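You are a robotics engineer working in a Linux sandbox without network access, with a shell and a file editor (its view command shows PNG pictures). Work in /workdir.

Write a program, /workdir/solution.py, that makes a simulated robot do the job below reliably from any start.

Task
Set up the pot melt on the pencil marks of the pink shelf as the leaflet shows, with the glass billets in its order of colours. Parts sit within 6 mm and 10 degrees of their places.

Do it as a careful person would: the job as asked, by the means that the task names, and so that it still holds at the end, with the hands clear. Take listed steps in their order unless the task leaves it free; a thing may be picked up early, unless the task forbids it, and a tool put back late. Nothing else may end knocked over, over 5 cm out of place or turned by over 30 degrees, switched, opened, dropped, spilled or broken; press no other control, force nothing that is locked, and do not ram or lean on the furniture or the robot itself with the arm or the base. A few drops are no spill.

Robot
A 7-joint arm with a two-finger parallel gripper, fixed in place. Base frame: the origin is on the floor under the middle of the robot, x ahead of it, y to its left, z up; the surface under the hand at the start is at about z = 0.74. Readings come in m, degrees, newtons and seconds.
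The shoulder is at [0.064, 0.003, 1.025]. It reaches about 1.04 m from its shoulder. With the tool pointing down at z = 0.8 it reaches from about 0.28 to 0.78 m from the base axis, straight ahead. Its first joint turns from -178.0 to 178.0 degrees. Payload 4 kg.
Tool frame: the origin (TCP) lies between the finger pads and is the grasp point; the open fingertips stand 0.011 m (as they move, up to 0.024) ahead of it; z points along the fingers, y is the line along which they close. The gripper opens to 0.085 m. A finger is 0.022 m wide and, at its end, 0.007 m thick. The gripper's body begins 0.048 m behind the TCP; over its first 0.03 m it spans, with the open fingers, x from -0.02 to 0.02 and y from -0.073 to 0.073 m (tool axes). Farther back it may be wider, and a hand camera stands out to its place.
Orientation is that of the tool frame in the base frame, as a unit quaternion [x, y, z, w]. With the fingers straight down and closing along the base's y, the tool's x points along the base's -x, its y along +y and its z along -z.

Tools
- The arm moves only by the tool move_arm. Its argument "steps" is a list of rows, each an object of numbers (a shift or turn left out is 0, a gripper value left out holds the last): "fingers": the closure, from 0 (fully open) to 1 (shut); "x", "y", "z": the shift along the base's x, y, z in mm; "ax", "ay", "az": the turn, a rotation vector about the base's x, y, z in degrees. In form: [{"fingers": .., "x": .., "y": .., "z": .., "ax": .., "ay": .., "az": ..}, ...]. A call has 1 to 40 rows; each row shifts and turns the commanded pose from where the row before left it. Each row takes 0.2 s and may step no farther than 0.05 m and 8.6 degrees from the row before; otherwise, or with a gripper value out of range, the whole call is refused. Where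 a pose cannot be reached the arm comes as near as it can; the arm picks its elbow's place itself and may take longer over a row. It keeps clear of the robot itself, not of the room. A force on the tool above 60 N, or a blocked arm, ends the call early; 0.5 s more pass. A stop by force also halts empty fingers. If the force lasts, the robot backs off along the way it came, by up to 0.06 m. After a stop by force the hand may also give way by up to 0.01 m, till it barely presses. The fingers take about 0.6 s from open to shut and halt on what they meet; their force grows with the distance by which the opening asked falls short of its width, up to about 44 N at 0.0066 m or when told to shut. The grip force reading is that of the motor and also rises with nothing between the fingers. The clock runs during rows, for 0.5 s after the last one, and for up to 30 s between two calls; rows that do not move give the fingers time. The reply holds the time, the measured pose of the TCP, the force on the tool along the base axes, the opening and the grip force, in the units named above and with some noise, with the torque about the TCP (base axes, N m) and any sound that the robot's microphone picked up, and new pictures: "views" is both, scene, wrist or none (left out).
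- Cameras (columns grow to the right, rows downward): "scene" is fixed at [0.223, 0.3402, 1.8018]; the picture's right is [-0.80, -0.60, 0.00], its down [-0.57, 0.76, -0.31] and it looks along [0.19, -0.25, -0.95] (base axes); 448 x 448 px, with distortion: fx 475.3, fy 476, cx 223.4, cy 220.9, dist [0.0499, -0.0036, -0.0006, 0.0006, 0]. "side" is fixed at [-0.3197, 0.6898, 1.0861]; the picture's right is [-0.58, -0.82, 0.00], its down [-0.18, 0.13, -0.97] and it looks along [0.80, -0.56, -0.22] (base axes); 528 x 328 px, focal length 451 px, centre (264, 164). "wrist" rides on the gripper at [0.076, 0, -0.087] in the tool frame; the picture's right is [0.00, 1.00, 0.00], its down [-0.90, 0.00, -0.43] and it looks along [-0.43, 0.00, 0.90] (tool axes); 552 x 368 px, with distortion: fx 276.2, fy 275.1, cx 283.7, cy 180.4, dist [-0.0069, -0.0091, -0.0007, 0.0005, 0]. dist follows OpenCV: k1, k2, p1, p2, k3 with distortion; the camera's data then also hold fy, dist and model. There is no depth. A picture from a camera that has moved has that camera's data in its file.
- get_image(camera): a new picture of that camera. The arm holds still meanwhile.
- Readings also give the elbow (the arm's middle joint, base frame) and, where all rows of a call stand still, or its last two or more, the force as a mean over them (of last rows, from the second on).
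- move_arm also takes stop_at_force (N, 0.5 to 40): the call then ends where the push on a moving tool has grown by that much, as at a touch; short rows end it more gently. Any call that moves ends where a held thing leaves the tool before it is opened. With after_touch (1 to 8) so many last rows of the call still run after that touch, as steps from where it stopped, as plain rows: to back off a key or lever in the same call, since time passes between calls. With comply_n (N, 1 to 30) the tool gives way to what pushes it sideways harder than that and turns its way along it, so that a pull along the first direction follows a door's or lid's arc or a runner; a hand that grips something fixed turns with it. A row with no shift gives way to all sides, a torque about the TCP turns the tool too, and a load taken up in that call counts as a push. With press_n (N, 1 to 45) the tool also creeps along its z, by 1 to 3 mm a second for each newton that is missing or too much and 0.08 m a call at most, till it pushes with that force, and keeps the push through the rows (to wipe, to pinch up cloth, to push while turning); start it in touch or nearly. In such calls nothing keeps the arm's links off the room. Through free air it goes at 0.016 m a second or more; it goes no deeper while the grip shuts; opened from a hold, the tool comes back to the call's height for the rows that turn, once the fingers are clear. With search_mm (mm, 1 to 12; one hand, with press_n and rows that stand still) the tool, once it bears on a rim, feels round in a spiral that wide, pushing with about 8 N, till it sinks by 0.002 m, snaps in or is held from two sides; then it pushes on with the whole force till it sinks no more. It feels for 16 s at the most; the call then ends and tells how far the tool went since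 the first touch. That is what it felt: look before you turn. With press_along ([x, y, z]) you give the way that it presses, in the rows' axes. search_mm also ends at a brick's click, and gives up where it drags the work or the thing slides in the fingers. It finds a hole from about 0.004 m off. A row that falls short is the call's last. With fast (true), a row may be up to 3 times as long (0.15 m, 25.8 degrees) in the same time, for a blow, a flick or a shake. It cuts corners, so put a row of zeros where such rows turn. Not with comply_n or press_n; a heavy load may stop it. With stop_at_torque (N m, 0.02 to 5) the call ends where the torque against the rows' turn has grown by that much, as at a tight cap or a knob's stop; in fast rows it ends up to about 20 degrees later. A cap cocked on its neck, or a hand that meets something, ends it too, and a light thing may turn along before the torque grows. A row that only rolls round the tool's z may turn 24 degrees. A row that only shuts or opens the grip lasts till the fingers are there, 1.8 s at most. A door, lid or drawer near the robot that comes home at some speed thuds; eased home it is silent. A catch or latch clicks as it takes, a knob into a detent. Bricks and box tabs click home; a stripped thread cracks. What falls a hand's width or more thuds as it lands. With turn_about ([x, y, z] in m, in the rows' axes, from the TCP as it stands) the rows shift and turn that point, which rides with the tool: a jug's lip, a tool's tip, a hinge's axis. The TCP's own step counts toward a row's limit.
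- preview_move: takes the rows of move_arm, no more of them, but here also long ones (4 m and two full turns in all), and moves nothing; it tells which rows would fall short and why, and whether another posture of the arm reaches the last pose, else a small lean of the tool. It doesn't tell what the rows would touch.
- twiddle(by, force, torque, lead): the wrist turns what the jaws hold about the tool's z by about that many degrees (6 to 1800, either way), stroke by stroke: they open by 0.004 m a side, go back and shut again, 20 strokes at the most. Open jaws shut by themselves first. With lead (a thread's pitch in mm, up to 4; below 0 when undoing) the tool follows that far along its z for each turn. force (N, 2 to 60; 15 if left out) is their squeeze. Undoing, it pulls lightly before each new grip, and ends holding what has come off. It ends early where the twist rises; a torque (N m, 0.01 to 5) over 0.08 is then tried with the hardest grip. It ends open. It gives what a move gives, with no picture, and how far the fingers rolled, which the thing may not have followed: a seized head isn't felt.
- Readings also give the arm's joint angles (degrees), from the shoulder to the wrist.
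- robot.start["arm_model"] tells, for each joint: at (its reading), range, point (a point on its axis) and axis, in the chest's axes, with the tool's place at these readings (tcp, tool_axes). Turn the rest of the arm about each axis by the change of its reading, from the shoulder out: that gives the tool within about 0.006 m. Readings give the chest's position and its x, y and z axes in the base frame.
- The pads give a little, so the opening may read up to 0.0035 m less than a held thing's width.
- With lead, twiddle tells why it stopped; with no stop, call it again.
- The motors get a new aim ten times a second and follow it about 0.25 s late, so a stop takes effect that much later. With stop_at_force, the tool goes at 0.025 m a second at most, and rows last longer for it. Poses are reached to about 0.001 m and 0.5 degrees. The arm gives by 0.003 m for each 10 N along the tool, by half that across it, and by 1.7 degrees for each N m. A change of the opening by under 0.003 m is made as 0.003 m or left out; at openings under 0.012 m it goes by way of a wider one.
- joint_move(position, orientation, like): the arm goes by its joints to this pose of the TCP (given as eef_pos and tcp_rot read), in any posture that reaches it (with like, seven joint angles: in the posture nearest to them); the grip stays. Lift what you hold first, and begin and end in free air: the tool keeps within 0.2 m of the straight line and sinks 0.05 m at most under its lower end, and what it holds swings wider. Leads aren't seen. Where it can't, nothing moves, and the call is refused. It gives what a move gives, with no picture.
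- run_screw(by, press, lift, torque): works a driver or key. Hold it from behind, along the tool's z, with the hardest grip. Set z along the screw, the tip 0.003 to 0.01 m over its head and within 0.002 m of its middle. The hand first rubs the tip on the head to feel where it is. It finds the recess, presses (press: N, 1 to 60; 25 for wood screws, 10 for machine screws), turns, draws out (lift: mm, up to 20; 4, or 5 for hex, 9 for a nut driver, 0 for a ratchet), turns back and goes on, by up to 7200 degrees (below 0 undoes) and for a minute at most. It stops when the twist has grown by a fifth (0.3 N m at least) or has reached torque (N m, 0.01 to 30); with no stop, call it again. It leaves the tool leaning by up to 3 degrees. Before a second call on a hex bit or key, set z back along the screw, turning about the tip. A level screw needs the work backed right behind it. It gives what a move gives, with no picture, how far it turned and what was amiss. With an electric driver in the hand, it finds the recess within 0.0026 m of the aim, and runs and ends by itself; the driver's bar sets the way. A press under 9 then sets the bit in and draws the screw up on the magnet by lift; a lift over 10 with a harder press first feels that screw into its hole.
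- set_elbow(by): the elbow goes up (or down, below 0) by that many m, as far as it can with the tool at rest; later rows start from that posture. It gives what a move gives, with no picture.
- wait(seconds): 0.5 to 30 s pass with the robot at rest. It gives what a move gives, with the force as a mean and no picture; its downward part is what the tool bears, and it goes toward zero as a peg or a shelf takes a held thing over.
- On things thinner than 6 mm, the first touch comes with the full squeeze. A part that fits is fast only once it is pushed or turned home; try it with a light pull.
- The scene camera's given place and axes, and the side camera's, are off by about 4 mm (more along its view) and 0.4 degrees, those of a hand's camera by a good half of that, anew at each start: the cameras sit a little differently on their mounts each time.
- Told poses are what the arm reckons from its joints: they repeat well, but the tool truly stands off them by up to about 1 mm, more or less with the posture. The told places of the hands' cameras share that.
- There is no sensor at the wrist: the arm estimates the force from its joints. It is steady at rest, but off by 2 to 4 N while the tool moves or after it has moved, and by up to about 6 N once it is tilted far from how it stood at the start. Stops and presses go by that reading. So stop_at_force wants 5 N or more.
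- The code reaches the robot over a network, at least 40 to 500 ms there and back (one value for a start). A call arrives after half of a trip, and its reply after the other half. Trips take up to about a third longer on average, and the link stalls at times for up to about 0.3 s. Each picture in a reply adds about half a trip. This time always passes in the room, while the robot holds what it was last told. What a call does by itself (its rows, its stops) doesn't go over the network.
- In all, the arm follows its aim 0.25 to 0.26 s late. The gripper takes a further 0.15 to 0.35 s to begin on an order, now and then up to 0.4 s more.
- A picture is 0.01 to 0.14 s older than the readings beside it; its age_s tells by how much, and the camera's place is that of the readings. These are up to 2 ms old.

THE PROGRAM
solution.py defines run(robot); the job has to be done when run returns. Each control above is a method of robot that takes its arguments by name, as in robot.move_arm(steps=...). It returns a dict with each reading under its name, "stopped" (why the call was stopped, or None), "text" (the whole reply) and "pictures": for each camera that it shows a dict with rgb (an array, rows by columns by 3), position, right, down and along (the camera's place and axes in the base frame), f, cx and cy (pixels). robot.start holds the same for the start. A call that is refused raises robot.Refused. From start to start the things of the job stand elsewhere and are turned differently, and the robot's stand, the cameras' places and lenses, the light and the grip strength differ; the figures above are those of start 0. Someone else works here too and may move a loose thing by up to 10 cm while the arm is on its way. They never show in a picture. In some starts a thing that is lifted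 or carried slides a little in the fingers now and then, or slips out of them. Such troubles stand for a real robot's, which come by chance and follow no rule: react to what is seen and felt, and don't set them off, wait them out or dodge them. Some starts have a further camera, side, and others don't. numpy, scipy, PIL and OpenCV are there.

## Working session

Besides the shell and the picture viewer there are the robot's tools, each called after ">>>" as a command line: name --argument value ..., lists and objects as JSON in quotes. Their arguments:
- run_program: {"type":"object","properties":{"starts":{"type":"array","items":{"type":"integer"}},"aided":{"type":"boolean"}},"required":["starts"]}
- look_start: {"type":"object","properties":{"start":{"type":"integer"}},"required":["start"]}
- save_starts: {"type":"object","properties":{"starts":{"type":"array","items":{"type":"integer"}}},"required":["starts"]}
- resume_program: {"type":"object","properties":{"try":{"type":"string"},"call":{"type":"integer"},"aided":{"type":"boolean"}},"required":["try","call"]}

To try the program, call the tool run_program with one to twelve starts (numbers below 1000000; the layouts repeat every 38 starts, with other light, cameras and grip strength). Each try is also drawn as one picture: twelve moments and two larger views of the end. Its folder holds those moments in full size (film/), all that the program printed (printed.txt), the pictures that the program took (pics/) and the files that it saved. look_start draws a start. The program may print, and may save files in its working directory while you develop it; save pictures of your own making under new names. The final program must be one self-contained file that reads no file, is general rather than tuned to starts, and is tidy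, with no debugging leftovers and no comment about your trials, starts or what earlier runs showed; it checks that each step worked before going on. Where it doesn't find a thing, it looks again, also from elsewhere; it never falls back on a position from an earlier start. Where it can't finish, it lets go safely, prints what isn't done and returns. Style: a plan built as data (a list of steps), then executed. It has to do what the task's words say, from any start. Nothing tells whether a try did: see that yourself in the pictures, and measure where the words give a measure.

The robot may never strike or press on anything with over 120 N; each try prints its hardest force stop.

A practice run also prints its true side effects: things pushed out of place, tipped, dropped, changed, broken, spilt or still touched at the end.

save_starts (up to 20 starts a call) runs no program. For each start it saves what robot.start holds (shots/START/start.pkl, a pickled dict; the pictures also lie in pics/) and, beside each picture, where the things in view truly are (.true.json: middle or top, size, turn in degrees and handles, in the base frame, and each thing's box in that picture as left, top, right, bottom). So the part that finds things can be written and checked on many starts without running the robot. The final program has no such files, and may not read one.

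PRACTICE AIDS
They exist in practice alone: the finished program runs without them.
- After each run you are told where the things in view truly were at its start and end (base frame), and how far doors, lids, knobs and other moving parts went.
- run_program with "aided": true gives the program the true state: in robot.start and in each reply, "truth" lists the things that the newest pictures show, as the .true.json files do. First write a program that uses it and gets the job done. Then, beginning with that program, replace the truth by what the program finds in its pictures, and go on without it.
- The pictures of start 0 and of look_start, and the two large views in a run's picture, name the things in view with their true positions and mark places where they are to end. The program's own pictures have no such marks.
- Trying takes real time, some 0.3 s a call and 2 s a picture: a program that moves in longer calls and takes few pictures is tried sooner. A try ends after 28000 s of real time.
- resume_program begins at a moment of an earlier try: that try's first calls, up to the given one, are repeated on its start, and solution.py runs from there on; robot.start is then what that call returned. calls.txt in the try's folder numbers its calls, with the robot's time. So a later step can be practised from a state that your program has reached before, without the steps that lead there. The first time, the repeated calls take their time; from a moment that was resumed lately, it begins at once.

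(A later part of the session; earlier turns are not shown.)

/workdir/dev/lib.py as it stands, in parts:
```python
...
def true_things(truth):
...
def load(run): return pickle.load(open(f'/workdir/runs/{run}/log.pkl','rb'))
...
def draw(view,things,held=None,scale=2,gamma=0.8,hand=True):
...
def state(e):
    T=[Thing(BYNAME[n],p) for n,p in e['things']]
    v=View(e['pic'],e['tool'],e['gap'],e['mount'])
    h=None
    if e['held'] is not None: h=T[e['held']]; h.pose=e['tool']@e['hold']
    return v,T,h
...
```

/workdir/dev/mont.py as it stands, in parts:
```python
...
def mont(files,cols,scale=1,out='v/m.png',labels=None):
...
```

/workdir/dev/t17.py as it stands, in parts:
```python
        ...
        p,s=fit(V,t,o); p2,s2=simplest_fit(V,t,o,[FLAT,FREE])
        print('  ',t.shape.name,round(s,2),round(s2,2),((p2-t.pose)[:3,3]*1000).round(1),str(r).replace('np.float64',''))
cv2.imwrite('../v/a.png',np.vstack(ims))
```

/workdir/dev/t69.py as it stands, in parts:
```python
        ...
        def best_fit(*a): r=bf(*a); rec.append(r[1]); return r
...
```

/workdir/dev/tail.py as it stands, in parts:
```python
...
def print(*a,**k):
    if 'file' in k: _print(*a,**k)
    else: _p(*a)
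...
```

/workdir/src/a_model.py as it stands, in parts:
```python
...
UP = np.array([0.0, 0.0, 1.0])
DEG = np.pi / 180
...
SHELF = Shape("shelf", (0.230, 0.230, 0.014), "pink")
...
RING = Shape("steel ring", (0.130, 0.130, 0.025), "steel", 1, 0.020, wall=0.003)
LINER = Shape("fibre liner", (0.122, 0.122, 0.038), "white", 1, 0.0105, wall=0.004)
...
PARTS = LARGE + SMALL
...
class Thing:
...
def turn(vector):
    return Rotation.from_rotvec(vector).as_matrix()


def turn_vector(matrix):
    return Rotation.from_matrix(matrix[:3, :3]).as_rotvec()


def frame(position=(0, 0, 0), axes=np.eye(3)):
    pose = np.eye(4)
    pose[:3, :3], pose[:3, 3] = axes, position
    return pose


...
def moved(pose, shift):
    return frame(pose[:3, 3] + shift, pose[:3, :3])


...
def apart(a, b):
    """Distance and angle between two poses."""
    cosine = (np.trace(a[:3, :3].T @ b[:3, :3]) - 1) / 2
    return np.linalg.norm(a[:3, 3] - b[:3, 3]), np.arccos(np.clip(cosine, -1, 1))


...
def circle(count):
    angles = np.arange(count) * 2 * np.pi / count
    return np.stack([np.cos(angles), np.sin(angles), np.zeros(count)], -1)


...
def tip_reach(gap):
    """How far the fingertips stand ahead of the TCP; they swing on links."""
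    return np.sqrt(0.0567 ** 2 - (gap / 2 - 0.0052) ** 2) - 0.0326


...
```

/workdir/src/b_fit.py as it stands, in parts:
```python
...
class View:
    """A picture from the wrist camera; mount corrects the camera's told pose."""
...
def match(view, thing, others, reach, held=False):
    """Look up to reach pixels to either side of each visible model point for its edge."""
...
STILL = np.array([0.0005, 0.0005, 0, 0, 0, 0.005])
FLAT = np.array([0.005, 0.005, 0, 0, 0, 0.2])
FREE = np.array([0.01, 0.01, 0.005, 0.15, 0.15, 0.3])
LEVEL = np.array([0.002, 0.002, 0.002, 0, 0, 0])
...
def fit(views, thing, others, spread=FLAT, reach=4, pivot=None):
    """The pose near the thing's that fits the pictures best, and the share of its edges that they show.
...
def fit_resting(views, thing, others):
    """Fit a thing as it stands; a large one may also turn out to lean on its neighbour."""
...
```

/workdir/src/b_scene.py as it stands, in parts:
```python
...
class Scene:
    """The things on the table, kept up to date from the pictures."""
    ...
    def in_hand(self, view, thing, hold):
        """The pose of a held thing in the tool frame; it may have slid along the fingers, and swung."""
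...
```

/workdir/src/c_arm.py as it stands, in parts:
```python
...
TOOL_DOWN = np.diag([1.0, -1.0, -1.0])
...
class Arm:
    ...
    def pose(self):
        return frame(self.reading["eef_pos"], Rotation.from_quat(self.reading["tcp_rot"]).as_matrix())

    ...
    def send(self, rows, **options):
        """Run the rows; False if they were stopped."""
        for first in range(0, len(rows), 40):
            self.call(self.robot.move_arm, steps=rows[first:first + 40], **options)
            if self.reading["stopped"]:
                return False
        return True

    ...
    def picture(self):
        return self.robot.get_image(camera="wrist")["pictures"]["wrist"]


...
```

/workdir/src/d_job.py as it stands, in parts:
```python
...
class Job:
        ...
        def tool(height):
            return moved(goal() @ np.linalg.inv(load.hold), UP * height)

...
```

```bash
cd /workdir; cat runs/026_start198/pics/081_wrist.json; echo; ls runs/026_start201/pics | grep wrist.png | tr '\n' ' '; sed -n 1,140p runs/026_start201/calls.txt | sed 's/move_arm/m/; s/get_image/IMG/' | tr '\n' ';'; cat dev/mont.py
```

```text
{"position": [0.393, 0.4323, 0.9962], "right": [0.9423, 0.3348, -0.005], "down": [0.3039, -0.849, 0.4323], "along": [0.1404, -0.4089, -0.9017], "f": 276.2, "cx": 283.7, "cy": 180.4, "fy": 275.1, "dist": [-0.0069, -0.0091, -0.0007, 0.0005, 0], "model": "radial", "age_s": 0.053}
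000_wrist.png 005_wrist.png 008_wrist.png 010_wrist.png 013_wrist.png 015_wrist.png 018_wrist.png 021_wrist.png 024_wrist.png 027_wrist.png 030_wrist.png 033_wrist.png 035_wrist.png 045_wrist.png 056_wrist.png 058_wrist.png 061_wrist.png 071_wrist.png 085_wrist.png 091_wrist.png 093_wrist.png 096_wrist.png 098_wrist.png 100_wrist.png 103_wrist.png 105_wrist.png 107_wrist.png 109_wrist.png 112_wrist.png 114_wrist.png 116_wrist.png 119_wrist.png 121_wrist.png 123_wrist.png 127_wrist.png 129_wrist.png 131_wrist.png 134_wrist.png 136_wrist.png 138_wrist.png 141_wrist.png 143_wrist.png 149_wrist.png 159_wrist.png 172_wrist.png 179_wrist.png 185_wrist.png 193_wrist.png 198_wrist.png 211_wrist.png 217_wrist.png 226_wrist.png 237_wrist.png 249_wrist.png 261_wrist.png 263_wrist.png 265_wrist.png 273_wrist.png 285_wrist.png 287_wrist.png 289_wrist.png 296_wrist.png 305_wrist.png 307_wrist.png 309_wrist.png 316_wrist.png 327_wrist.png 330_wrist.png 332_wrist.png 340_wrist.png 352_wrist.png 354_wrist.png 356_wrist.png 364_wrist.png 374_wrist.png 376_wrist.png 378_wrist.png 386_wrist.png 394_wrist.png 397_wrist.png 399_wrist.png 407_wrist.png 418_wrist.png 421_wrist.png 423_wrist.png 429_wrist.png 437_wrist.png 439_wrist.png 441_wrist.png 447_wrist.png 458_wrist.png 461_wrist.png 463_wrist.png 469_wrist.png 477_wrist.png 479_wrist.png 481_wrist.png 490_wrist.png 499_wrist.png 501_wrist.png 503_wrist.png 1 1.9 s m;2 9.0 s joint_move;3 10.9 s m;4 11.1 s IMG;5 14.6 s m;6 14.8 s IMG;7 18.1 s m;8 18.3 s IMG;9 21.6 s m;10 21.8 s IMG;11 24.3 s m;12 24.5 s IMG;13 27.7 s m;14 27.9 s IMG;15 36.0 s m;16 36.2 s IMG;17 42.0 s m;18 42.2 s IMG;19 48.1 s m;20 48.3 s IMG;21 77.8 s m;22 78.0 s IMG;23 83.7 s m;24 83.9 s IMG;25 85.6 s m;26 85.8 s IMG;27 87.0 s m;28 88.1 s m;29 89.2 s m;30 91.1 s m;31 92.4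 s m;32 94.1 s m;33 96.9 s m;34 97.1 s IMG;35 98.4 s m;36 99.5 s m;37 100.6 s m;38 102.7 s m;39 103.8 s m;40 105.9 s m;41 107.5 s m;42 109.2 s m;43 109.4 s IMG;44 114.5 s m;45 114.7 s IMG;46 116.6 s m;47 116.8 s IMG;48 118.1 s m;49 119.2 s m;50 120.3 s m;51 121.8 s m;52 123.1 s m;53 124.8 s m;54 130.1 s m;55 130.3 s IMG;56 131.7 s m;57 132.8 s m;58 133.9 s m;59 135.8 s m;60 136.9 s m;61 138.0 s m;62 139.1 s m;63 141.7 s m;64 144.1 s m;65 145.4 s m;66 147.1 s m;67 147.3 s IMG;68 149.3 s m;69 150.8 s m;70 156.4 s joint_move;71 159.3 s m;72 159.5 s IMG;73 164.3 s m;74 164.5 s IMG;75 169.7 s m;76 169.9 s IMG;77 173.7 s m;78 173.9 s IMG;79 177.5 s m;80 177.7 s IMG;81 180.9 s m;82 181.1 s IMG;83 183.7 s m;84 183.9 s IMG;85 187.3 s m;86 187.5 s IMG;87 189.7 s m;88 189.9 s IMG;89 194.3 s m;90 194.5 s IMG;91 196.7 s m;92 196.9 s IMG;93 204.5 s m;94 204.7 s IMG;95 206.9 s m;96 207.2 s IMG;97 211.1 s m;98 211.3 s IMG;99 213.5 s m;100 213.7 s IMG;101 222.8 s m;102 224.7 s m;103 224.9 s IMG;104 227.2 s m;105 227.4 s IMG;106 233.4 s m;107 233.6 s IMG;108 236.6 s m;109 236.8 s IMG;110 240.0 s m;111 240.2 s IMG;112 243.2 s m;113 243.5 s IMG;114 276.5 s m;115 276.7 s IMG;116 278.4 s m;117 278.6 s IMG;118 279.9 s m;119 281.4 s m;120 282.7 s m;121 284.4 s m;122 288.3 s m;123 288.5 s IMG;124 289.9 s m;125 291.8 s m;126 292.9 s m;127 294.0 s m;128 295.1 s m;129 297.6 s m;130 298.9 s m;131 300.6 s m;132 300.8 s IMG;133 302.6 s m;134 303.6 s m;135 304.7 s m;136 305.8 s m;137 307.8 s m;138 309.0 s m;139 310.1 s m;140 311.2 s m;import cv2,sys,numpy as np
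def mont(files,cols,scale=1,out='v/m.png',labels=None):
    ims=[cv2.imread(f) if isinstance(f,str) else f for f in files]
    ims=[cv2.resize(i,None,fx=scale,fy=scale,interpolation=cv2.INTER_CUBIC if scale>1 else cv2.INTER_AREA) for i in ims]
    h=max(i.shape[0] for i in ims); w=max(i.shape[1] for i in ims)
    rows=(len(ims)+cols-1)//cols
    M=np.zeros((rows*h,cols*w,3),np.uint8)
    for k,i in enumerate(ims):
        if labels: cv2.putText(i,str(labels[k]),(4,16),0,0.55,(0,255,255),2)
        M[k//cols*h:k//cols*h+i.shape[0],k%cols*w:k%cols*w+i.shape[1]]=i
    cv2.imwrite(out,M)
```

```bash
cd /workdir; python -c "
import sys; sys.path.insert(0,'dev')
from mont import mont
d='runs/026_start201/pics/'
n='056 071 085 091 093 096 141 143 149 159 172 179 185 193 198 211 217 226 237 249'.split()
mont([d+k+'_wrist.png' for k in n],4,0.8,'v/a.png',n)
"
```

```text
(no output)
```

View /workdir/v/a.png

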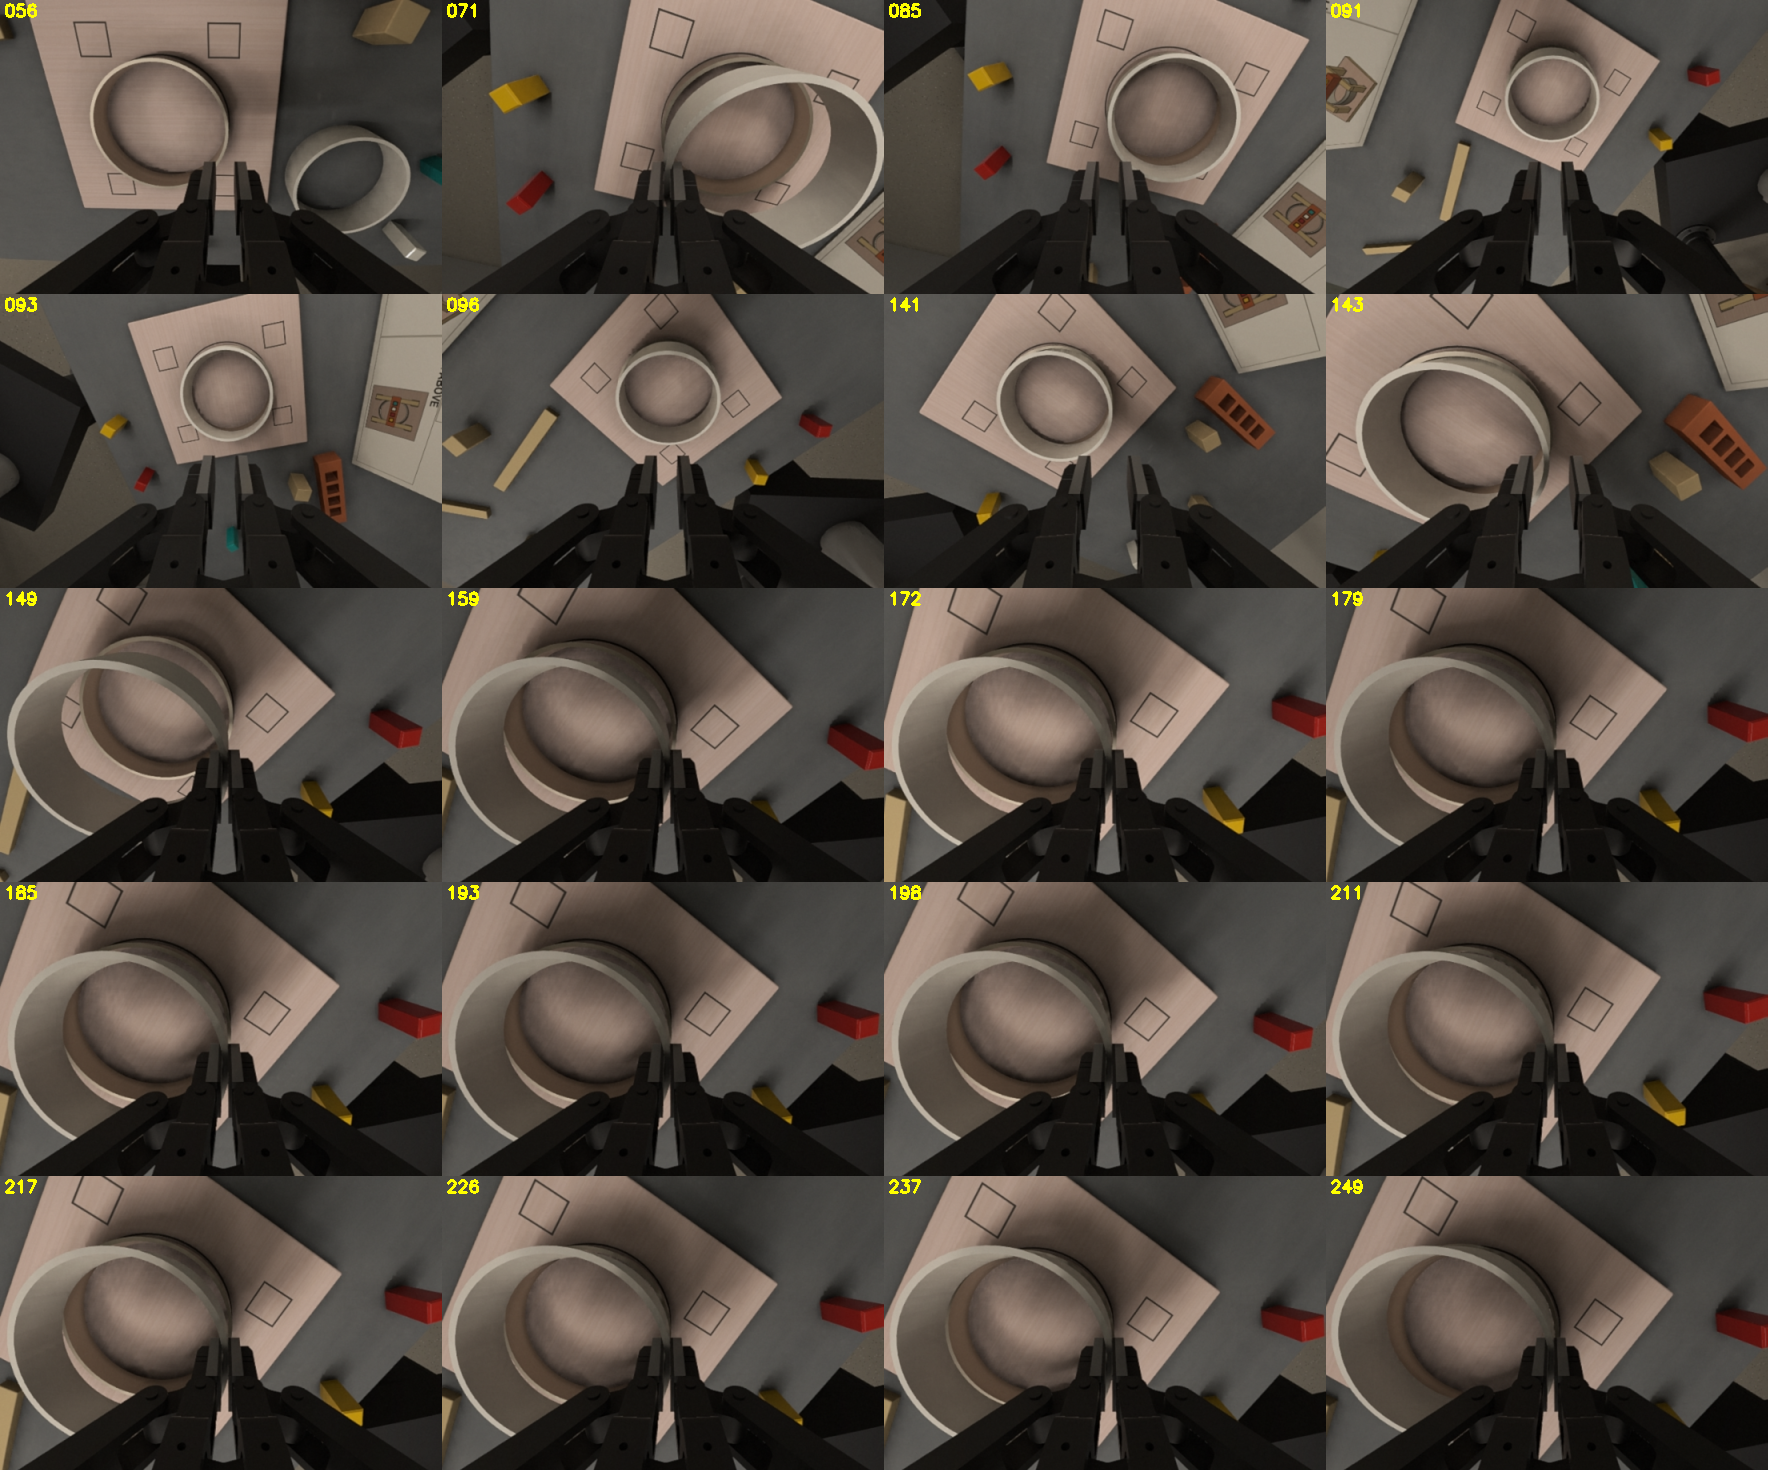

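```bash
cd /workdir; cat > dev/off.py <<'EOF'
from lib import *
import json
from PIL import Image
def loader(run, aided):
    L=load(aided); e=L[10]; mount=e['mount']
    v=View(e['pic'],e['tool'],e['gap'],mount); cam=np.linalg.inv(e['tool'])@v.told
    def get(n,gap):
        p=json.load(open(f'/workdir/runs/{run}/pics/{n}_wrist.json')); p['rgb']=np.array(Image.open(f'/workdir/runs/{run}/pics/{n}_wrist.png').convert('RGB'))
        for k in ('position','right','down','along'): p[k]=np.array(p[k])
        axes=np.stack([p[k] for k in ('right','down','along')],1)
        told=frame(p['position'],Rotation.from_matrix(axes).as_matrix())
        return View(p,told@np.linalg.inv(cam),gap,mount)
    return get,L
EOF
cat > dev/t198.py <<'EOF'
from off import *
for run,aided,names in (('026_start198','027_start198',('052','067','081')),('026_start201','027_start201',('056','071','085'))):
    get,L=loader(run,aided)
    v,T,h=state(L[13]); shelf=[t for t in T if t.shape is SHELF][0]
    c=shelf.pose[:3,3]; print(run,'shelf',c*1000)
    ring=Thing(RING,frame((c[0],c[1],0.7665)))
    v=get(names[0],0.011); ring.pose,s=fit([v],ring,[shelf]); print('ring after',(ring.pose[:3,3]-c)*1000,s)
    v=get(names[1],0.004); print('tool',v.tool[:3,3]*1000,'y',v.tool[:3,1],'x',v.tool[:3,0])
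    hold=frame((0,0.059,tip_reach(0.004)-0.0105+0.019),TOOL_DOWN)
    sc=Scene(); lin=Thing(LINER,v.tool@hold); sc.things=[shelf,ring,lin]
    h=sc.in_hand(v,lin,hold); lin.pose=v.tool@h; print('hold',(h-hold)[:3,3]*1000,turn_vector(h@np.linalg.inv(hold))/DEG,'liner',(lin.pose[:3,3]-c)*1000)
    ring.pose,s=fit([v],ring,[shelf,lin]); print('ring',(ring.pose[:3,3]-c)*1000,s)
    p,s=fit([v],ring,[shelf,lin],LEVEL,2); print('ring lvl',(p[:3,3]-c)*1000,s)
    ims=[draw(v,[shelf,ring,lin],lin)]
    v=get(names[2],0.012)
    lin.pose=frame((*ring.pose[:2,3],0.773))
    p,s=fit([v],lin,[shelf,ring]); print('liner flat',(p[:3,3]-c)*1000,s)
    ims.append(draw(v,[shelf,ring,Thing(LINER,p)]))
    best=max((fit([v],Thing(LINER,g),[shelf],FREE,6) for g in [frame(lin.pose[:3,3]+UP*0.012,turn(a*0.18)) for a in circle(8)]),key=lambda r:r[1])
    p,s=best; print('liner free',(p[:3,3]-c)*1000,'axis in tool',p[:3,2]@v.tool[:3,:3],s)
    lin.pose=p
    p,s=fit([v],ring,[shelf,lin],FLAT,6); print('ring',(p[:3,3]-c)*1000,((p[:3,3]-ring.pose[:3,3])@v.tool[:3,:3])*1000,s); ring.pose=p
    ims.append(draw(v,[shelf,ring,lin]))
    mont([i[0:600,300:1104] for i in ims],3,0.8,f'/workdir/v/{run}.png')
EOF
cd dev; export OMP_NUM_THREADS=1; python t198.py; cd ..; python -c "
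import sys; sys.path.insert(0,'dev')
from mont import mont
mont(['v/026_start198.png','v/026_start201.png'],1,1,'v/a.png')"
```

```text
026_start198 shelf [471.03 379.48 747.  ]
ring after [ 0.76  0.27 19.5 ] 0.9226433786751979
tool [415.12 361.15 862.77] y [ 0.95  0.33 -0.01] x [-0.33  0.95  0.  ]
hold [-0.22 -0.46  0.82] [0.27 0.22 0.16] liner [-0.73  0.61 82.09]
ring [ 1.48  0.26 19.5 ] 0.8537519249410987
ring lvl [ 1.55  0.26 19.35] 0.857642491054504
liner flat [ 1.79 -0.82 26.  ] 0.5700306824742342
liner free [ 0.4   0.08 40.75] axis in tool [-0.   -0.28 -0.96] 0.5969952345043513
ring [ 2.62  2.06 19.5 ] [ 1.32  1.67 -0.01] 0.6650774512393586
026_start201 shelf [345.34 377.72 747.  ]
ring after [-0.4  -1.11 19.5 ] 0.8800071768548463
tool [315.67 324.77 864.85] y [0.47 0.88 0.  ] x [-0.88  0.47 -0.01]
hold [ 0.42 -0.71 -0.69] [-0.24  0.28 -0.22] liner [-2.16 -1.43 86.23]
ring [ 0.25 -1.3  19.5 ] 0.8707987529983419
ring lvl [ 0.17 -1.41 19.77] 0.8780708897716237
liner flat [-1.16 -0.38 26.  ] 0.44396477368766735
liner free [ 0.97 -1.   42.69] axis in tool [ 0.17 -0.09 -0.98] 0.9162198889955835
ring [ 0.35 -0.62 19.5 ] [ 0.23  0.65 -0.01] 0.7226243241445842
```

View /workdir/v/a.png

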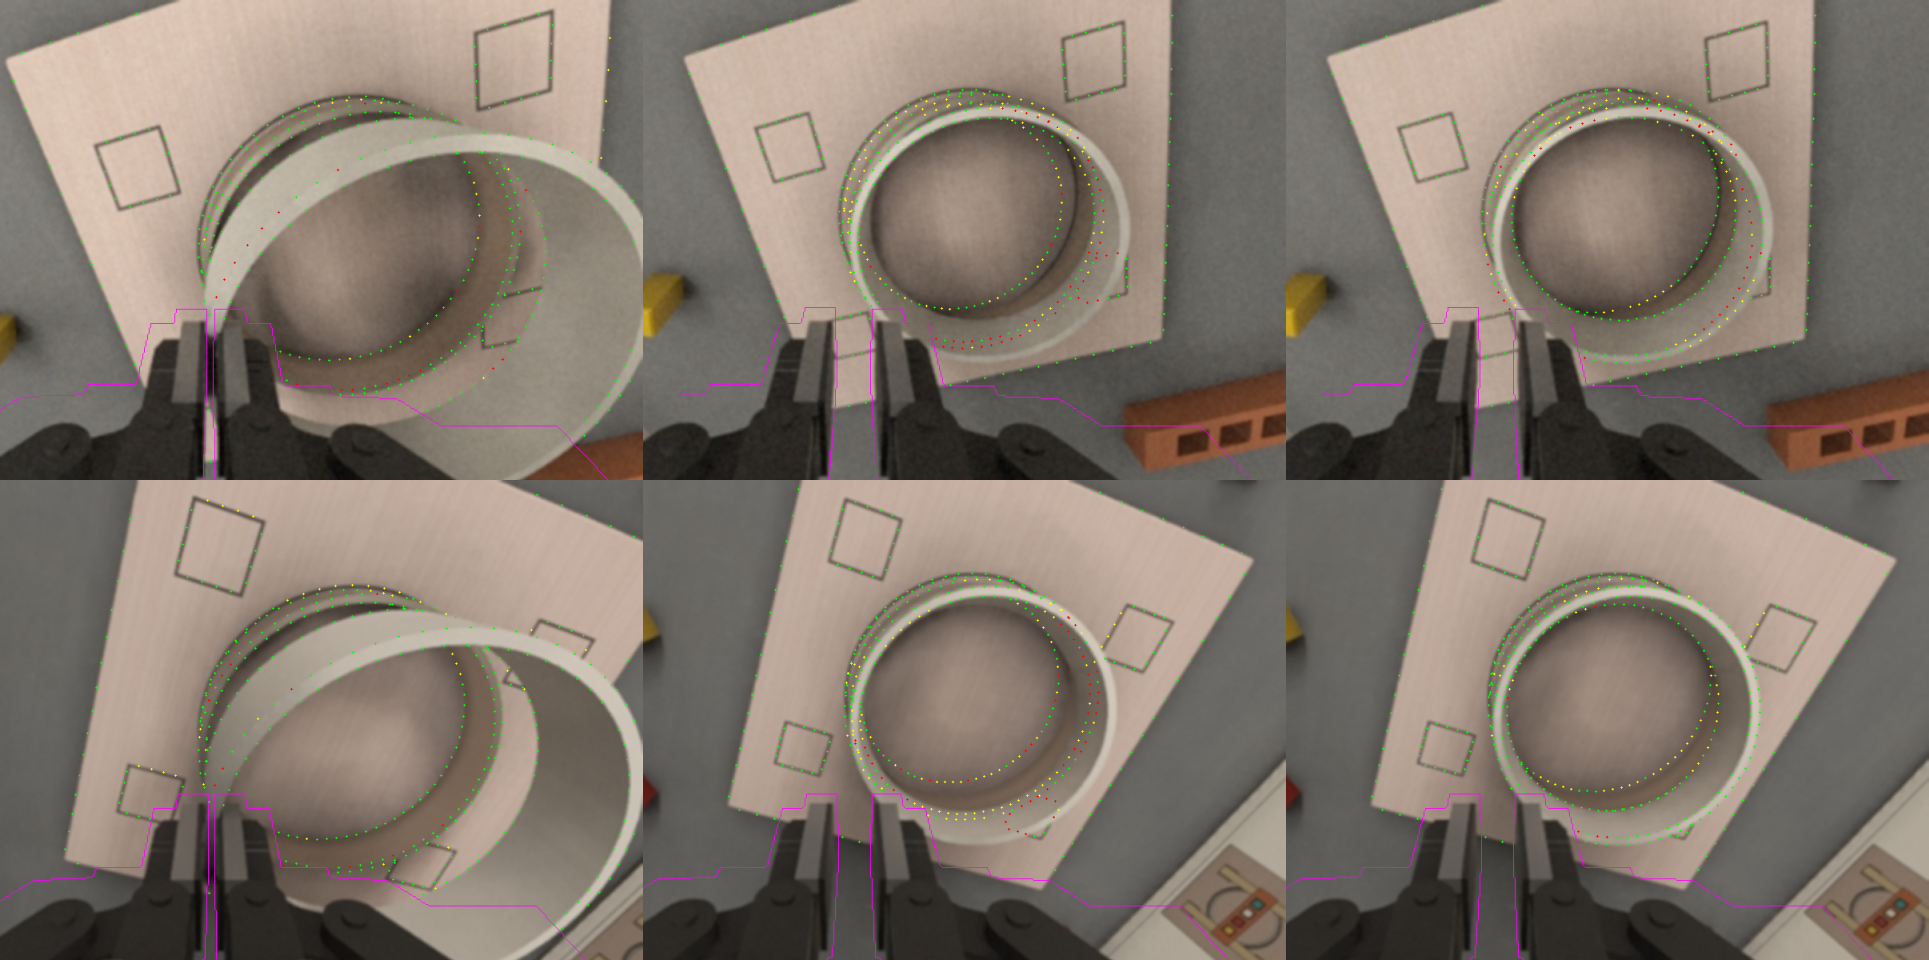

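```bash
cd /workdir; ls -d runs/*/log.pkl | cut -d/ -f2 | cut -d_ -f1 | uniq -c | tr '\n' ' '; cat > dev/tlin.py <<'EOF'
from lib import *
runs=sorted(d.split('/')[-2] for d in glob.glob('/workdir/runs/*/log.pkl') if int(d.split('/')[-2][:3])>=17)
for r in runs:
    L=load(r); out=''; n=0; last=None
    for i,e in enumerate(L):
        if 'things' not in e: break
        names=[x for x,_ in e['things']]
        if e['held'] is not None and names[e['held']]=='fibre liner': n+=1; last=i
        elif last==i-1 and e['tag']=='transfer':
            v,T,h=state(e); lin=[t for t in T if t.shape is LINER]; ring=[t for t in T if t.shape is RING]
            tr=[t for t in true_things(e['truth']) if t.shape in (LINER,RING)]
            if lin and ring:
                p,s=fit([v],lin[0],[t for t in T if t is not lin[0]]); lin[0].pose=p
                p2,s2=fit([v],ring[0],[t for t in T if t is not ring[0]])
                out+=f' n={n} sup={s:.2f} ringsup={s2:.2f} ringmove={np.linalg.norm((p2-ring[0].pose)[:2,3])*1000:.1f} lin-ring={np.linalg.norm((p-ring[0].pose)[:2,3])*1000:.1f} true={[(round(t.pose[2,3],3),t.tilt) for t in tr if t.shape is LINER]}'
            n=0
    print(r,out)
EOF
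cd dev; export OMP_NUM_THREADS=1; python tlin.py 2>&1 | sed 's/np.float64//g' | cut -c1-200
```

```text
      1 006       1 007       8 008       4 009       8 010      12 011      12 012      12 013       4 014      12 015      12 016       1 019       1 020       1 021       1 022      12 023      12 024       8 025       2 027 019_start167 
020_start164 
021_start167 
022_start164 
023_start169  n=1 sup=0.87 ringsup=0.92 ringmove=0.4 lin-ring=0.9 true=[((0.773), 0)]
023_start170  n=1 sup=0.91 ringsup=0.85 ringmove=0.2 lin-ring=0.5 true=[((0.773), 0)]
023_start171 
023_start172  n=1 sup=0.88 ringsup=0.81 ringmove=0.5 lin-ring=0.4 true=[((0.773), 0)]
023_start173  n=1 sup=0.86 ringsup=0.87 ringmove=0.3 lin-ring=0.5 true=[((0.773), 0)]
023_start174  n=1 sup=0.87 ringsup=0.94 ringmove=0.5 lin-ring=1.2 true=[((0.773), 0)]
023_start175  n=1 sup=0.82 ringsup=0.92 ringmove=0.4 lin-ring=0.9 true=[((0.773), 0)]
023_start176  n=1 sup=0.88 ringsup=0.85 ringmove=1.0 lin-ring=1.0 true=[((0.773), 0)]
023_start177  n=2 sup=0.88 ringsup=0.87 ringmove=0.3 lin-ring=0.5 true=[((0.773), 0)]
023_start178  n=1 sup=0.81 ringsup=0.87 ringmove=0.6 lin-ring=0.4 true=[((0.773), 0)]
023_start179  n=1 sup=0.80 ringsup=0.92 ringmove=0.2 lin-ring=0.9 true=[((0.773), 0)]
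023_start180  n=1 sup=0.87 ringsup=0.88 ringmove=0.1 lin-ring=0.7 true=[((0.773), 0)]
024_start181 
024_start182  n=1 sup=0.89 ringsup=0.89 ringmove=0.6 lin-ring=0.8 true=[((0.773), 0)]
024_start183  n=1 sup=0.89 ringsup=0.87 ringmove=0.1 lin-ring=0.7 true=[((0.773), 0)]
024_start184  n=1 sup=0.81 ringsup=0.86 ringmove=0.2 lin-ring=1.3 true=[((0.773), 0)]
024_start185  n=1 sup=0.92 ringsup=0.93 ringmove=0.3 lin-ring=0.8 true=[((0.773), 0)]
024_start186  n=1 sup=0.81 ringsup=0.91 ringmove=0.3 lin-ring=0.3 true=[((0.773), 0)]
024_start187 
024_start188  n=1 sup=0.92 ringsup=0.85 ringmove=0.3 lin-ring=0.3 true=[((0.773), 0)]
024_start189  n=1 sup=0.89 ringsup=0.88 ringmove=0.2 lin-ring=0.6 true=[((0.773), 0)]
024_start190  n=1 sup=0.86 ringsup=0.91 ringmove=0.0 lin-ring=0.7 true=[((0.773), 0)]
024_start191  n=1 sup=0.90 ringsup=0.85 ringmove=0.4 lin-ring=0.4 true=[((0.773), 0)]
024_start192  n=1 sup=0.90 ringsup=0.90 ringmove=0.0 lin-ring=0.6 true=[((0.773), 0)]
025_start181  n=1 sup=0.87 ringsup=0.91 ringmove=0.4 lin-ring=0.4 true=[((0.773), 0)]
025_start182  n=1 sup=0.93 ringsup=0.91 ringmove=0.2 lin-ring=0.3 true=[((0.773), 0)]
025_start189  n=1 sup=0.88 ringsup=0.89 ringmove=0.3 lin-ring=0.9 true=[((0.773), 0)]
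025_start190  n=2 sup=0.93 ringsup=0.92 ringmove=0.3 lin-ring=0.6 true=[((0.773), 0)]
025_start193  n=1 sup=0.85 ringsup=0.90 ringmove=0.3 lin-ring=0.1 true=[((0.773), 0)]
025_start194  n=1 sup=0.91 ringsup=0.65 ringmove=1.3 lin-ring=0.7 true=[((0.773), 0)]
025_start195  n=1 sup=0.88 ringsup=0.93 ringmove=0.0 lin-ring=1.1 true=[((0.773), 0)]
025_start196  n=2 sup=0.90 ringsup=0.90 ringmove=0.0 lin-ring=0.6 true=[((0.773), 0)]
027_start198  n=1 sup=0.83 ringsup=0.88 ringmove=0.4 lin-ring=0.9 true=[((0.773), 0)]
027_start201  n=1 sup=0.91 ringsup=0.93 ringmove=0.4 lin-ring=0.4 true=[((0.773), 0)]
```

```bash
cd /workdir; cat > dev/tinsp.py <<'EOF'
from lib import *
import collections
runs=sorted(d.split('/')[-2] for d in glob.glob('/workdir/runs/*/log.pkl') if int(d.split('/')[-2][:3]) in (23,24,25,27))
rng=np.random.default_rng(0); R=collections.defaultdict(list)
for r in runs:
    if 'RESULT undone []' not in open(f'/workdir/runs/{r}/dev.txt').read(): continue
    L=load(r); views=[state(e)[0] for e in L[-2:]]; T=state(L[-1])[1]
    for t in T:
        if t.shape not in PARTS: continue
        o=[x for x in T if x is not t]; key=t.shape.name.split()[-1]
        s0=fit(views,t,o,STILL,2)[1]; p,s1=fit_resting(views,t,o)
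        row=[s0,s1,apart(p,t.pose)[0]*1000]
        for d in (0.004,0.006):
            a=rng.uniform(0,2*np.pi); u=Thing(t.shape,moved(t.pose,d*np.array([np.cos(a),np.sin(a),0])))
            s0=fit(views,u,o,STILL,2)[1]; p,s1=fit_resting(views,u,o); row+=[s0,s1,apart(p,t.pose)[0]*1000]
        R[key].append(row)
pickle.dump(dict(R),open('/tmp/insp.pkl','wb'))
for k,v in R.items():
    v=np.array(v); print(k,len(v))
    for q in (0,5,50,95,100): print('  ',q,np.percentile(v,q,axis=0))
    print('   gain true',np.percentile(v[:,1]-v[:,0],[50,95,100]),' gain 4',np.percentile(v[:,4]-v[:,3],[0,5,25,50]),' gain 6',np.percentile(v[:,7]-v[:,6],[0,5,25,50]))
    print('   missed now 4/6',np.mean(v[:,3]>0.55),np.mean(v[:,6]>0.55))
EOF
cd dev; export OMP_NUM_THREADS=1; time python tinsp.py
```

```text
ring 25
   0 [0.75 0.73 0.07 0.56 0.62 0.82 0.51 0.59 2.5 ]
   5 [0.77 0.77 0.1  0.61 0.65 2.33 0.55 0.63 2.56]
   50 [0.87 0.87 0.36 0.7  0.72 3.11 0.61 0.71 3.45]
   95 [0.93 0.93 0.89 0.78 0.81 4.17 0.74 0.79 5.21]
   100 [0.95 0.95 1.05 0.79 0.82 4.49 0.76 0.85 5.9 ]
   gain true [-0.    0.01  0.03]  gain 4 [-0.05 -0.02 -0.01  0.02]  gain 6 [-0.11 -0.02  0.02  0.07]
   missed now 4/6 1.0 0.92
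liner 25
   0 [0.82 0.83 0.05 0.5  0.55 0.11 0.49 0.55 0.7 ]
   5 [0.86 0.85 0.11 0.52 0.56 0.37 0.5  0.55 0.88]
   50 [0.9  0.9  0.41 0.57 0.66 3.45 0.57 0.61 4.6 ]
   95 [0.93 0.93 0.66 0.81 0.93 5.59 0.66 0.91 5.32]
   100 [0.94 0.94 1.89 0.91 0.93 5.67 0.67 0.92 5.38]
   gain true [0.   0.01 0.02]  gain 4 [-0.02 -0.02  0.01  0.03]  gain 6 [-0.04 -0.02 -0.01  0.  ]
   missed now 4/6 0.76 0.68
crucible 25
   0 [0.78 0.79 0.08 0.28 0.44 0.08 0.17 0.47 0.3 ]
   5 [0.85 0.85 0.14 0.38 0.49 0.17 0.27 0.52 3.85]
   50 [0.9  0.9  0.36 0.51 0.89 0.62 0.54 0.72 6.13]
   95 [0.96 0.96 0.93 0.78 0.94 5.55 0.77 0.78 8.47]
   100 [0.97 0.97 1.07 0.79 0.96 5.83 0.77 0.87 8.77]
   gain true [0.   0.01 0.01]  gain 4 [-0.01 -0.    0.07  0.39]  gain 6 [-0.02 -0.01  0.01  0.01]
   missed now 4/6 0.36 0.48
bar 50
   0 [0.82 0.8  0.07 0.19 0.56 0.06 0.13 0.51 0.16]
   5 [0.83 0.83 0.19 0.36 0.63 0.19 0.16 0.57 0.25]
   50 [0.92 0.93 0.48 0.5  0.92 0.57 0.44 0.86 0.92]
   95 [0.97 0.97 1.08 0.64 0.97 2.96 0.69 0.97 5.37]
   100 [0.97 0.98 1.35 0.86 0.98 4.82 0.72 0.97 5.95]
   gain true [0.   0.04 0.11]  gain 4 [-0.    0.04  0.31  0.42]  gain 6 [0.01 0.04 0.23 0.41]
   missed now 4/6 0.3 0.18
billet 100
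   0 [0.59 0.68 0.02 0.22 0.34 0.05 0.23 0.32 0.69]
   5 [0.7  0.74 0.15 0.31 0.43 0.21 0.28 0.39 2.68]
   50 [0.84 0.84 0.57 0.47 0.69 2.25 0.44 0.53 5.35]
   95 [0.93 0.94 1.2  0.66 0.94 4.9  0.58 0.73 7.77]
   100 [0.97 0.96 2.34 0.69 0.96 6.21 0.68 0.82 9.46]
   gain true [0.01 0.05 0.14]  gain 4 [-0.07 -0.01  0.07  0.14]  gain 6 [-0.07 -0.01  0.04  0.08]
   missed now 4/6 0.32 0.12
prop 100
   0 [0.56 0.7  0.12 0.38 0.48 0.16 0.2  0.46 0.29]
   5 [0.73 0.76 0.21 0.44 0.64 0.83 0.3  0.55 0.78]
   50 [0.84 0.85 0.99 0.65 0.79 2.3  0.5  0.76 2.88]
   95 [0.91 0.92 2.34 0.8  0.89 4.09 0.69 0.87 6.67]
   100 [0.93 0.94 2.95 0.89 0.94 5.82 0.8  0.9  9.17]
   gain true [0.01 0.1  0.24]  gain 4 [-0.04 -0.01  0.04  0.13]  gain 6 [-0.13 -0.01  0.1   0.24]
   missed now 4/6 0.78 0.36
real	0m46.870s
user	0m45.974s
sys	0m0.567s
```

```bash
cd /workdir; cp -r src /tmp/src_bak27; cat > dev/tinsp2.py <<'EOF'
from lib import *
import collections
runs=sorted(d.split('/')[-2] for d in glob.glob('/workdir/runs/*/log.pkl') if int(d.split('/')[-2][:3]) in (23,24,25,27))
rng=np.random.default_rng(0); R=collections.defaultdict(list)
def multi(views,t,o):
    s0=fit(views,t,o,STILL,2)[1]
    g=[moved(t.pose,s) for s in circle(6)*0.0045]
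    p,s=best_fit(views,t.shape,g,np.zeros(6),o)
    return s0,s,p
for r in runs:
    if 'RESULT undone []' not in open(f'/workdir/runs/{r}/dev.txt').read(): continue
    L=load(r); views=[state(e)[0] for e in L[-2:]]; T=state(L[-1])[1]
    TR=true_things(L[-1]['truth']+L[-2]['truth']); sh=[t for t in T if t.shape is SHELF][0]; tsh=[t for t in TR if t.shape is SHELF][0]
    bias=(sh.pose-tsh.pose)[:2,3]
    for t in T:
        if t.shape not in PARTS: continue
        o=[x for x in T if x is not t]; key=t.shape.name.split()[-1]
        c=[x for x in TR if x.shape is t.shape]
        if not c: continue
        tr=min(c,key=lambda x:apart(x.pose,t.pose)[0]); err=lambda p:np.linalg.norm((p-tr.pose)[:2,3]-bias)*1000
        s0,s,p=multi(views,t,o); row=[s0,s,err(t.pose),err(p)]
        a=rng.uniform(0,2*np.pi); u=Thing(t.shape,moved(t.pose,0.0055*np.array([np.cos(a),np.sin(a),0])))
        s0,s,p=multi(views,u,o); row+=[s0,s,err(p)]
        R[key].append(row)
pickle.dump(dict(R),open('/tmp/insp.pkl','wb'))
for k,v in R.items():
    v=np.array(v); print(k,len(v))
    for q in (0,5,50,95,100): print('  ',q,np.percentile(v,q,axis=0))
    ad=v[:,1]>v[:,0]+0.1; print('   adopted',ad.sum(),v[ad][:,:4].round(2).tolist()[:8]); print('   detected',np.mean((v[:,5]>v[:,4]+0.1)&(v[:,6]<2.5)))
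EOF
cd dev; export OMP_NUM_THREADS=1; time python tinsp2.py
```

```text
ring 25
   0 [0.75 0.74 0.07 0.23 0.47 0.73 0.05]
   5 [0.77 0.75 0.08 0.49 0.52 0.75 0.21]
   50 [0.87 0.82 0.56 2.28 0.64 0.86 0.71]
   95 [0.93 0.87 1.08 4.64 0.75 0.93 3.01]
   100 [0.95 0.89 1.57 5.25 0.76 0.94 3.93]
   adopted 0 []
   detected 0.88
liner 25
   0 [0.82 0.57 0.21 0.19 0.48 0.66 0.19]
   5 [0.86 0.64 0.23 0.21 0.51 0.83 0.22]
   50 [0.9  0.89 0.66 0.73 0.57 0.9  0.59]
   95 [0.93 0.93 1.46 4.71 0.62 0.93 1.37]
   100 [0.94 0.94 2.6  4.8  0.68 0.94 4.6 ]
   adopted 0 []
   detected 0.96
crucible 25
   0 [0.78 0.78 0.16 0.14 0.26 0.79 0.08]
   5 [0.85 0.85 0.25 0.16 0.28 0.85 0.17]
   50 [0.9  0.9  0.74 0.68 0.42 0.9  0.67]
   95 [0.96 0.96 1.49 0.93 0.76 0.96 0.99]
   100 [0.97 0.97 1.56 1.04 0.77 0.97 1.04]
   adopted 0 []
   detected 1.0
bar 50
   0 [0.82 0.81 0.07 0.07 0.14 0.81 0.09]
   5 [0.83 0.83 0.14 0.19 0.19 0.83 0.21]
   50 [0.92 0.93 0.75 0.58 0.43 0.93 0.61]
   95 [0.97 0.97 1.45 1.14 0.58 0.97 1.27]
   100 [0.97 0.98 1.75 1.65 0.69 0.97 1.79]
   adopted 1 [[0.85, 0.95, 1.16, 0.34]]
   detected 1.0
billet 100
   0 [0.59 0.56 0.06 0.04 0.18 0.62 0.02]
   5 [0.7  0.67 0.26 0.2  0.27 0.73 0.18]
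   50 [0.84 0.83 0.77 0.79 0.44 0.85 0.75]
   95 [0.93 0.95 1.45 3.7  0.62 0.95 1.51]
   100 [0.97 0.97 2.23 4.76 0.69 0.96 2.69]
   adopted 2 [[0.59, 0.7, 0.06, 4.32], [0.62, 0.79, 2.23, 1.51]]
   detected 0.96
prop 100
   0 [0.56 0.7  0.08 0.07 0.19 0.7  0.06]
   5 [0.73 0.79 0.24 0.33 0.31 0.78 0.24]
   50 [0.84 0.85 0.7  1.33 0.52 0.85 1.32]
   95 [0.91 0.92 1.38 3.15 0.73 0.92 3.09]
   100 [0.93 0.95 1.75 4.98 0.83 0.94 5.12]
   adopted 8 [[0.56, 0.81, 1.08, 1.79], [0.69, 0.8, 0.58, 1.25], [0.73, 0.85, 1.44, 2.33], [0.76, 0.87, 0.48, 1.26], [0.78, 0.89, 0.26, 1.98], [0.64, 0.85, 0.87, 1.04], [0.75, 0.85, 0.82, 4.2], [0.79, 0.89, 0.71, 0.86]]
   detected 0.85
real	1m18.324s
user	1m17.547s
sys	0m0.427s
```

```bash
cd /workdir; cat > dev/tlin2.py <<'EOF'
from lib import *
runs=sorted(d.split('/')[-2] for d in glob.glob('/workdir/runs/*/log.pkl') if int(d.split('/')[-2][:3]) in (23,24,25,27))
S=[]
for r in runs:
    L=load(r)
    for i,e in enumerate(L[:22]):
        v,T,h=state(e); lin=[t for t in T if t.shape is LINER and t is not h]
        if lin and lin[0].pose[2,3]<0.765 and e['tag']!='transfer' or lin and i<14:
            o=[t for t in T if t is not lin[0]]; sh=match(v,lin[0],o,2).share
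            if sh>0.5 or e['tag']=='pick' and sh>0.2: S.append((fit_resting([v],lin[0],o)[1],sh,r,i,e['tag']))
S.sort(); print(len(S)); [print(s) for s in S[:12]]
EOF
cd dev; export OMP_NUM_THREADS=1; python tlin2.py | sed 's/np.float64//g'; cat sub.py; cat inject.py
```

```text
74
((0.046114252464164), (0.7605633802816901), '024_start187', 15, 'pick')
((0.6052050560235354), (0.7511737089201878), '024_start190', 15, 'pick')
((0.62626817352055), (0.7452830188679245), '023_start175', 17, 'pick')
((0.6463424372184264), (0.7452830188679245), '024_start191', 15, 'pick')
((0.6558073096371272), (0.7547169811320755), '025_start196', 15, 'pick')
((0.6829172422661155), (0.75), '024_start187', 21, 'pick')
((0.6867584236131709), (0.7452830188679245), '025_start190', 15, 'pick')
((0.6963058500003729), (0.7417840375586855), '023_start171', 15, 'pick')
((0.6994744628508376), (0.7877358490566038), '024_start192', 15, 'pick')
((0.7004910241624523), (0.7547169811320755), '025_start193', 15, 'pick')
((0.7110791335140522), (0.7452830188679245), '023_start170', 15, 'pick')
((0.7126793299585144), (0.7547169811320755), '023_start179', 16, 'pick')
def sub(p,*pairs):
    p='/workdir/'+p; s=open(p).read()
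    for a,b in pairs:
        assert s.count(a)==1,(p,a,s.count(a))
        s=s.replace(a,b)
    open(p,'w').write(s)
_set_down=Job.set_down; _todo=[]
def _inj(j,goal,socket=None):
    if not _todo:
        rng=np.random.default_rng(int(abs(j.shelf.pose[0,3])*1e6)); k=_KINDS[rng.integers(len(_KINDS))]
        _todo.append([k,rng.uniform(0.005,0.06),rng.uniform(0,6.3),rng.integers({'prop':4,'bridge bar':2,'billet':4}.get(k,1))])
        for xy,plan in _FIX:
            if np.hypot(*(j.shelf.pose[:2,3]-xy))<0.004: _todo[0]=list(plan)
        _p('PLAN',_todo)
    t=_todo[0]; load=j.load
    if t[0] and t[0] in load.thing.shape.name:
        t[3]-=1
        if t[3]<0:
            t[0]=None; entry=0.0 if not socket else WELL_DEPTH if socket.shape.wells else socket.shape.size[2]
            tool=moved(goal()@np.linalg.inv(load.hold),(t[1]*np.cos(t[2]),t[1]*np.sin(t[2]),entry+0.04))
            while room(apply(tool@load.hold,surface(load.thing.shape)),j.scene.others(load.thing))<0.012: tool=moved(tool,UP*0.005)
            j.travel(tool); j.arm.grip(load.grip.width+0.012); j.arm.send([{}]*3); j.rise(0.03); j.arm.grip(0)
            load.hold=moved(load.hold,(0,0,0.03))
            raise Setback('injected: the held thing left the tool')
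    return _set_down(j,goal,socket)
Job.set_down=_inj
_KINDS=['prop','prop','billet']
_FIX=[((0.484,0.401),('liner',0.0148,4.548,0)),((0.454,0.105),('bridge bar',0.0288,2.168,0)),((0.465,0.0),('crucible',0.046,5.24,0)),((0.465,0.1),('billet',0.0072,4.70,1)),((0.434,0.362),('crucible',0.0476,2.319,0))]
```

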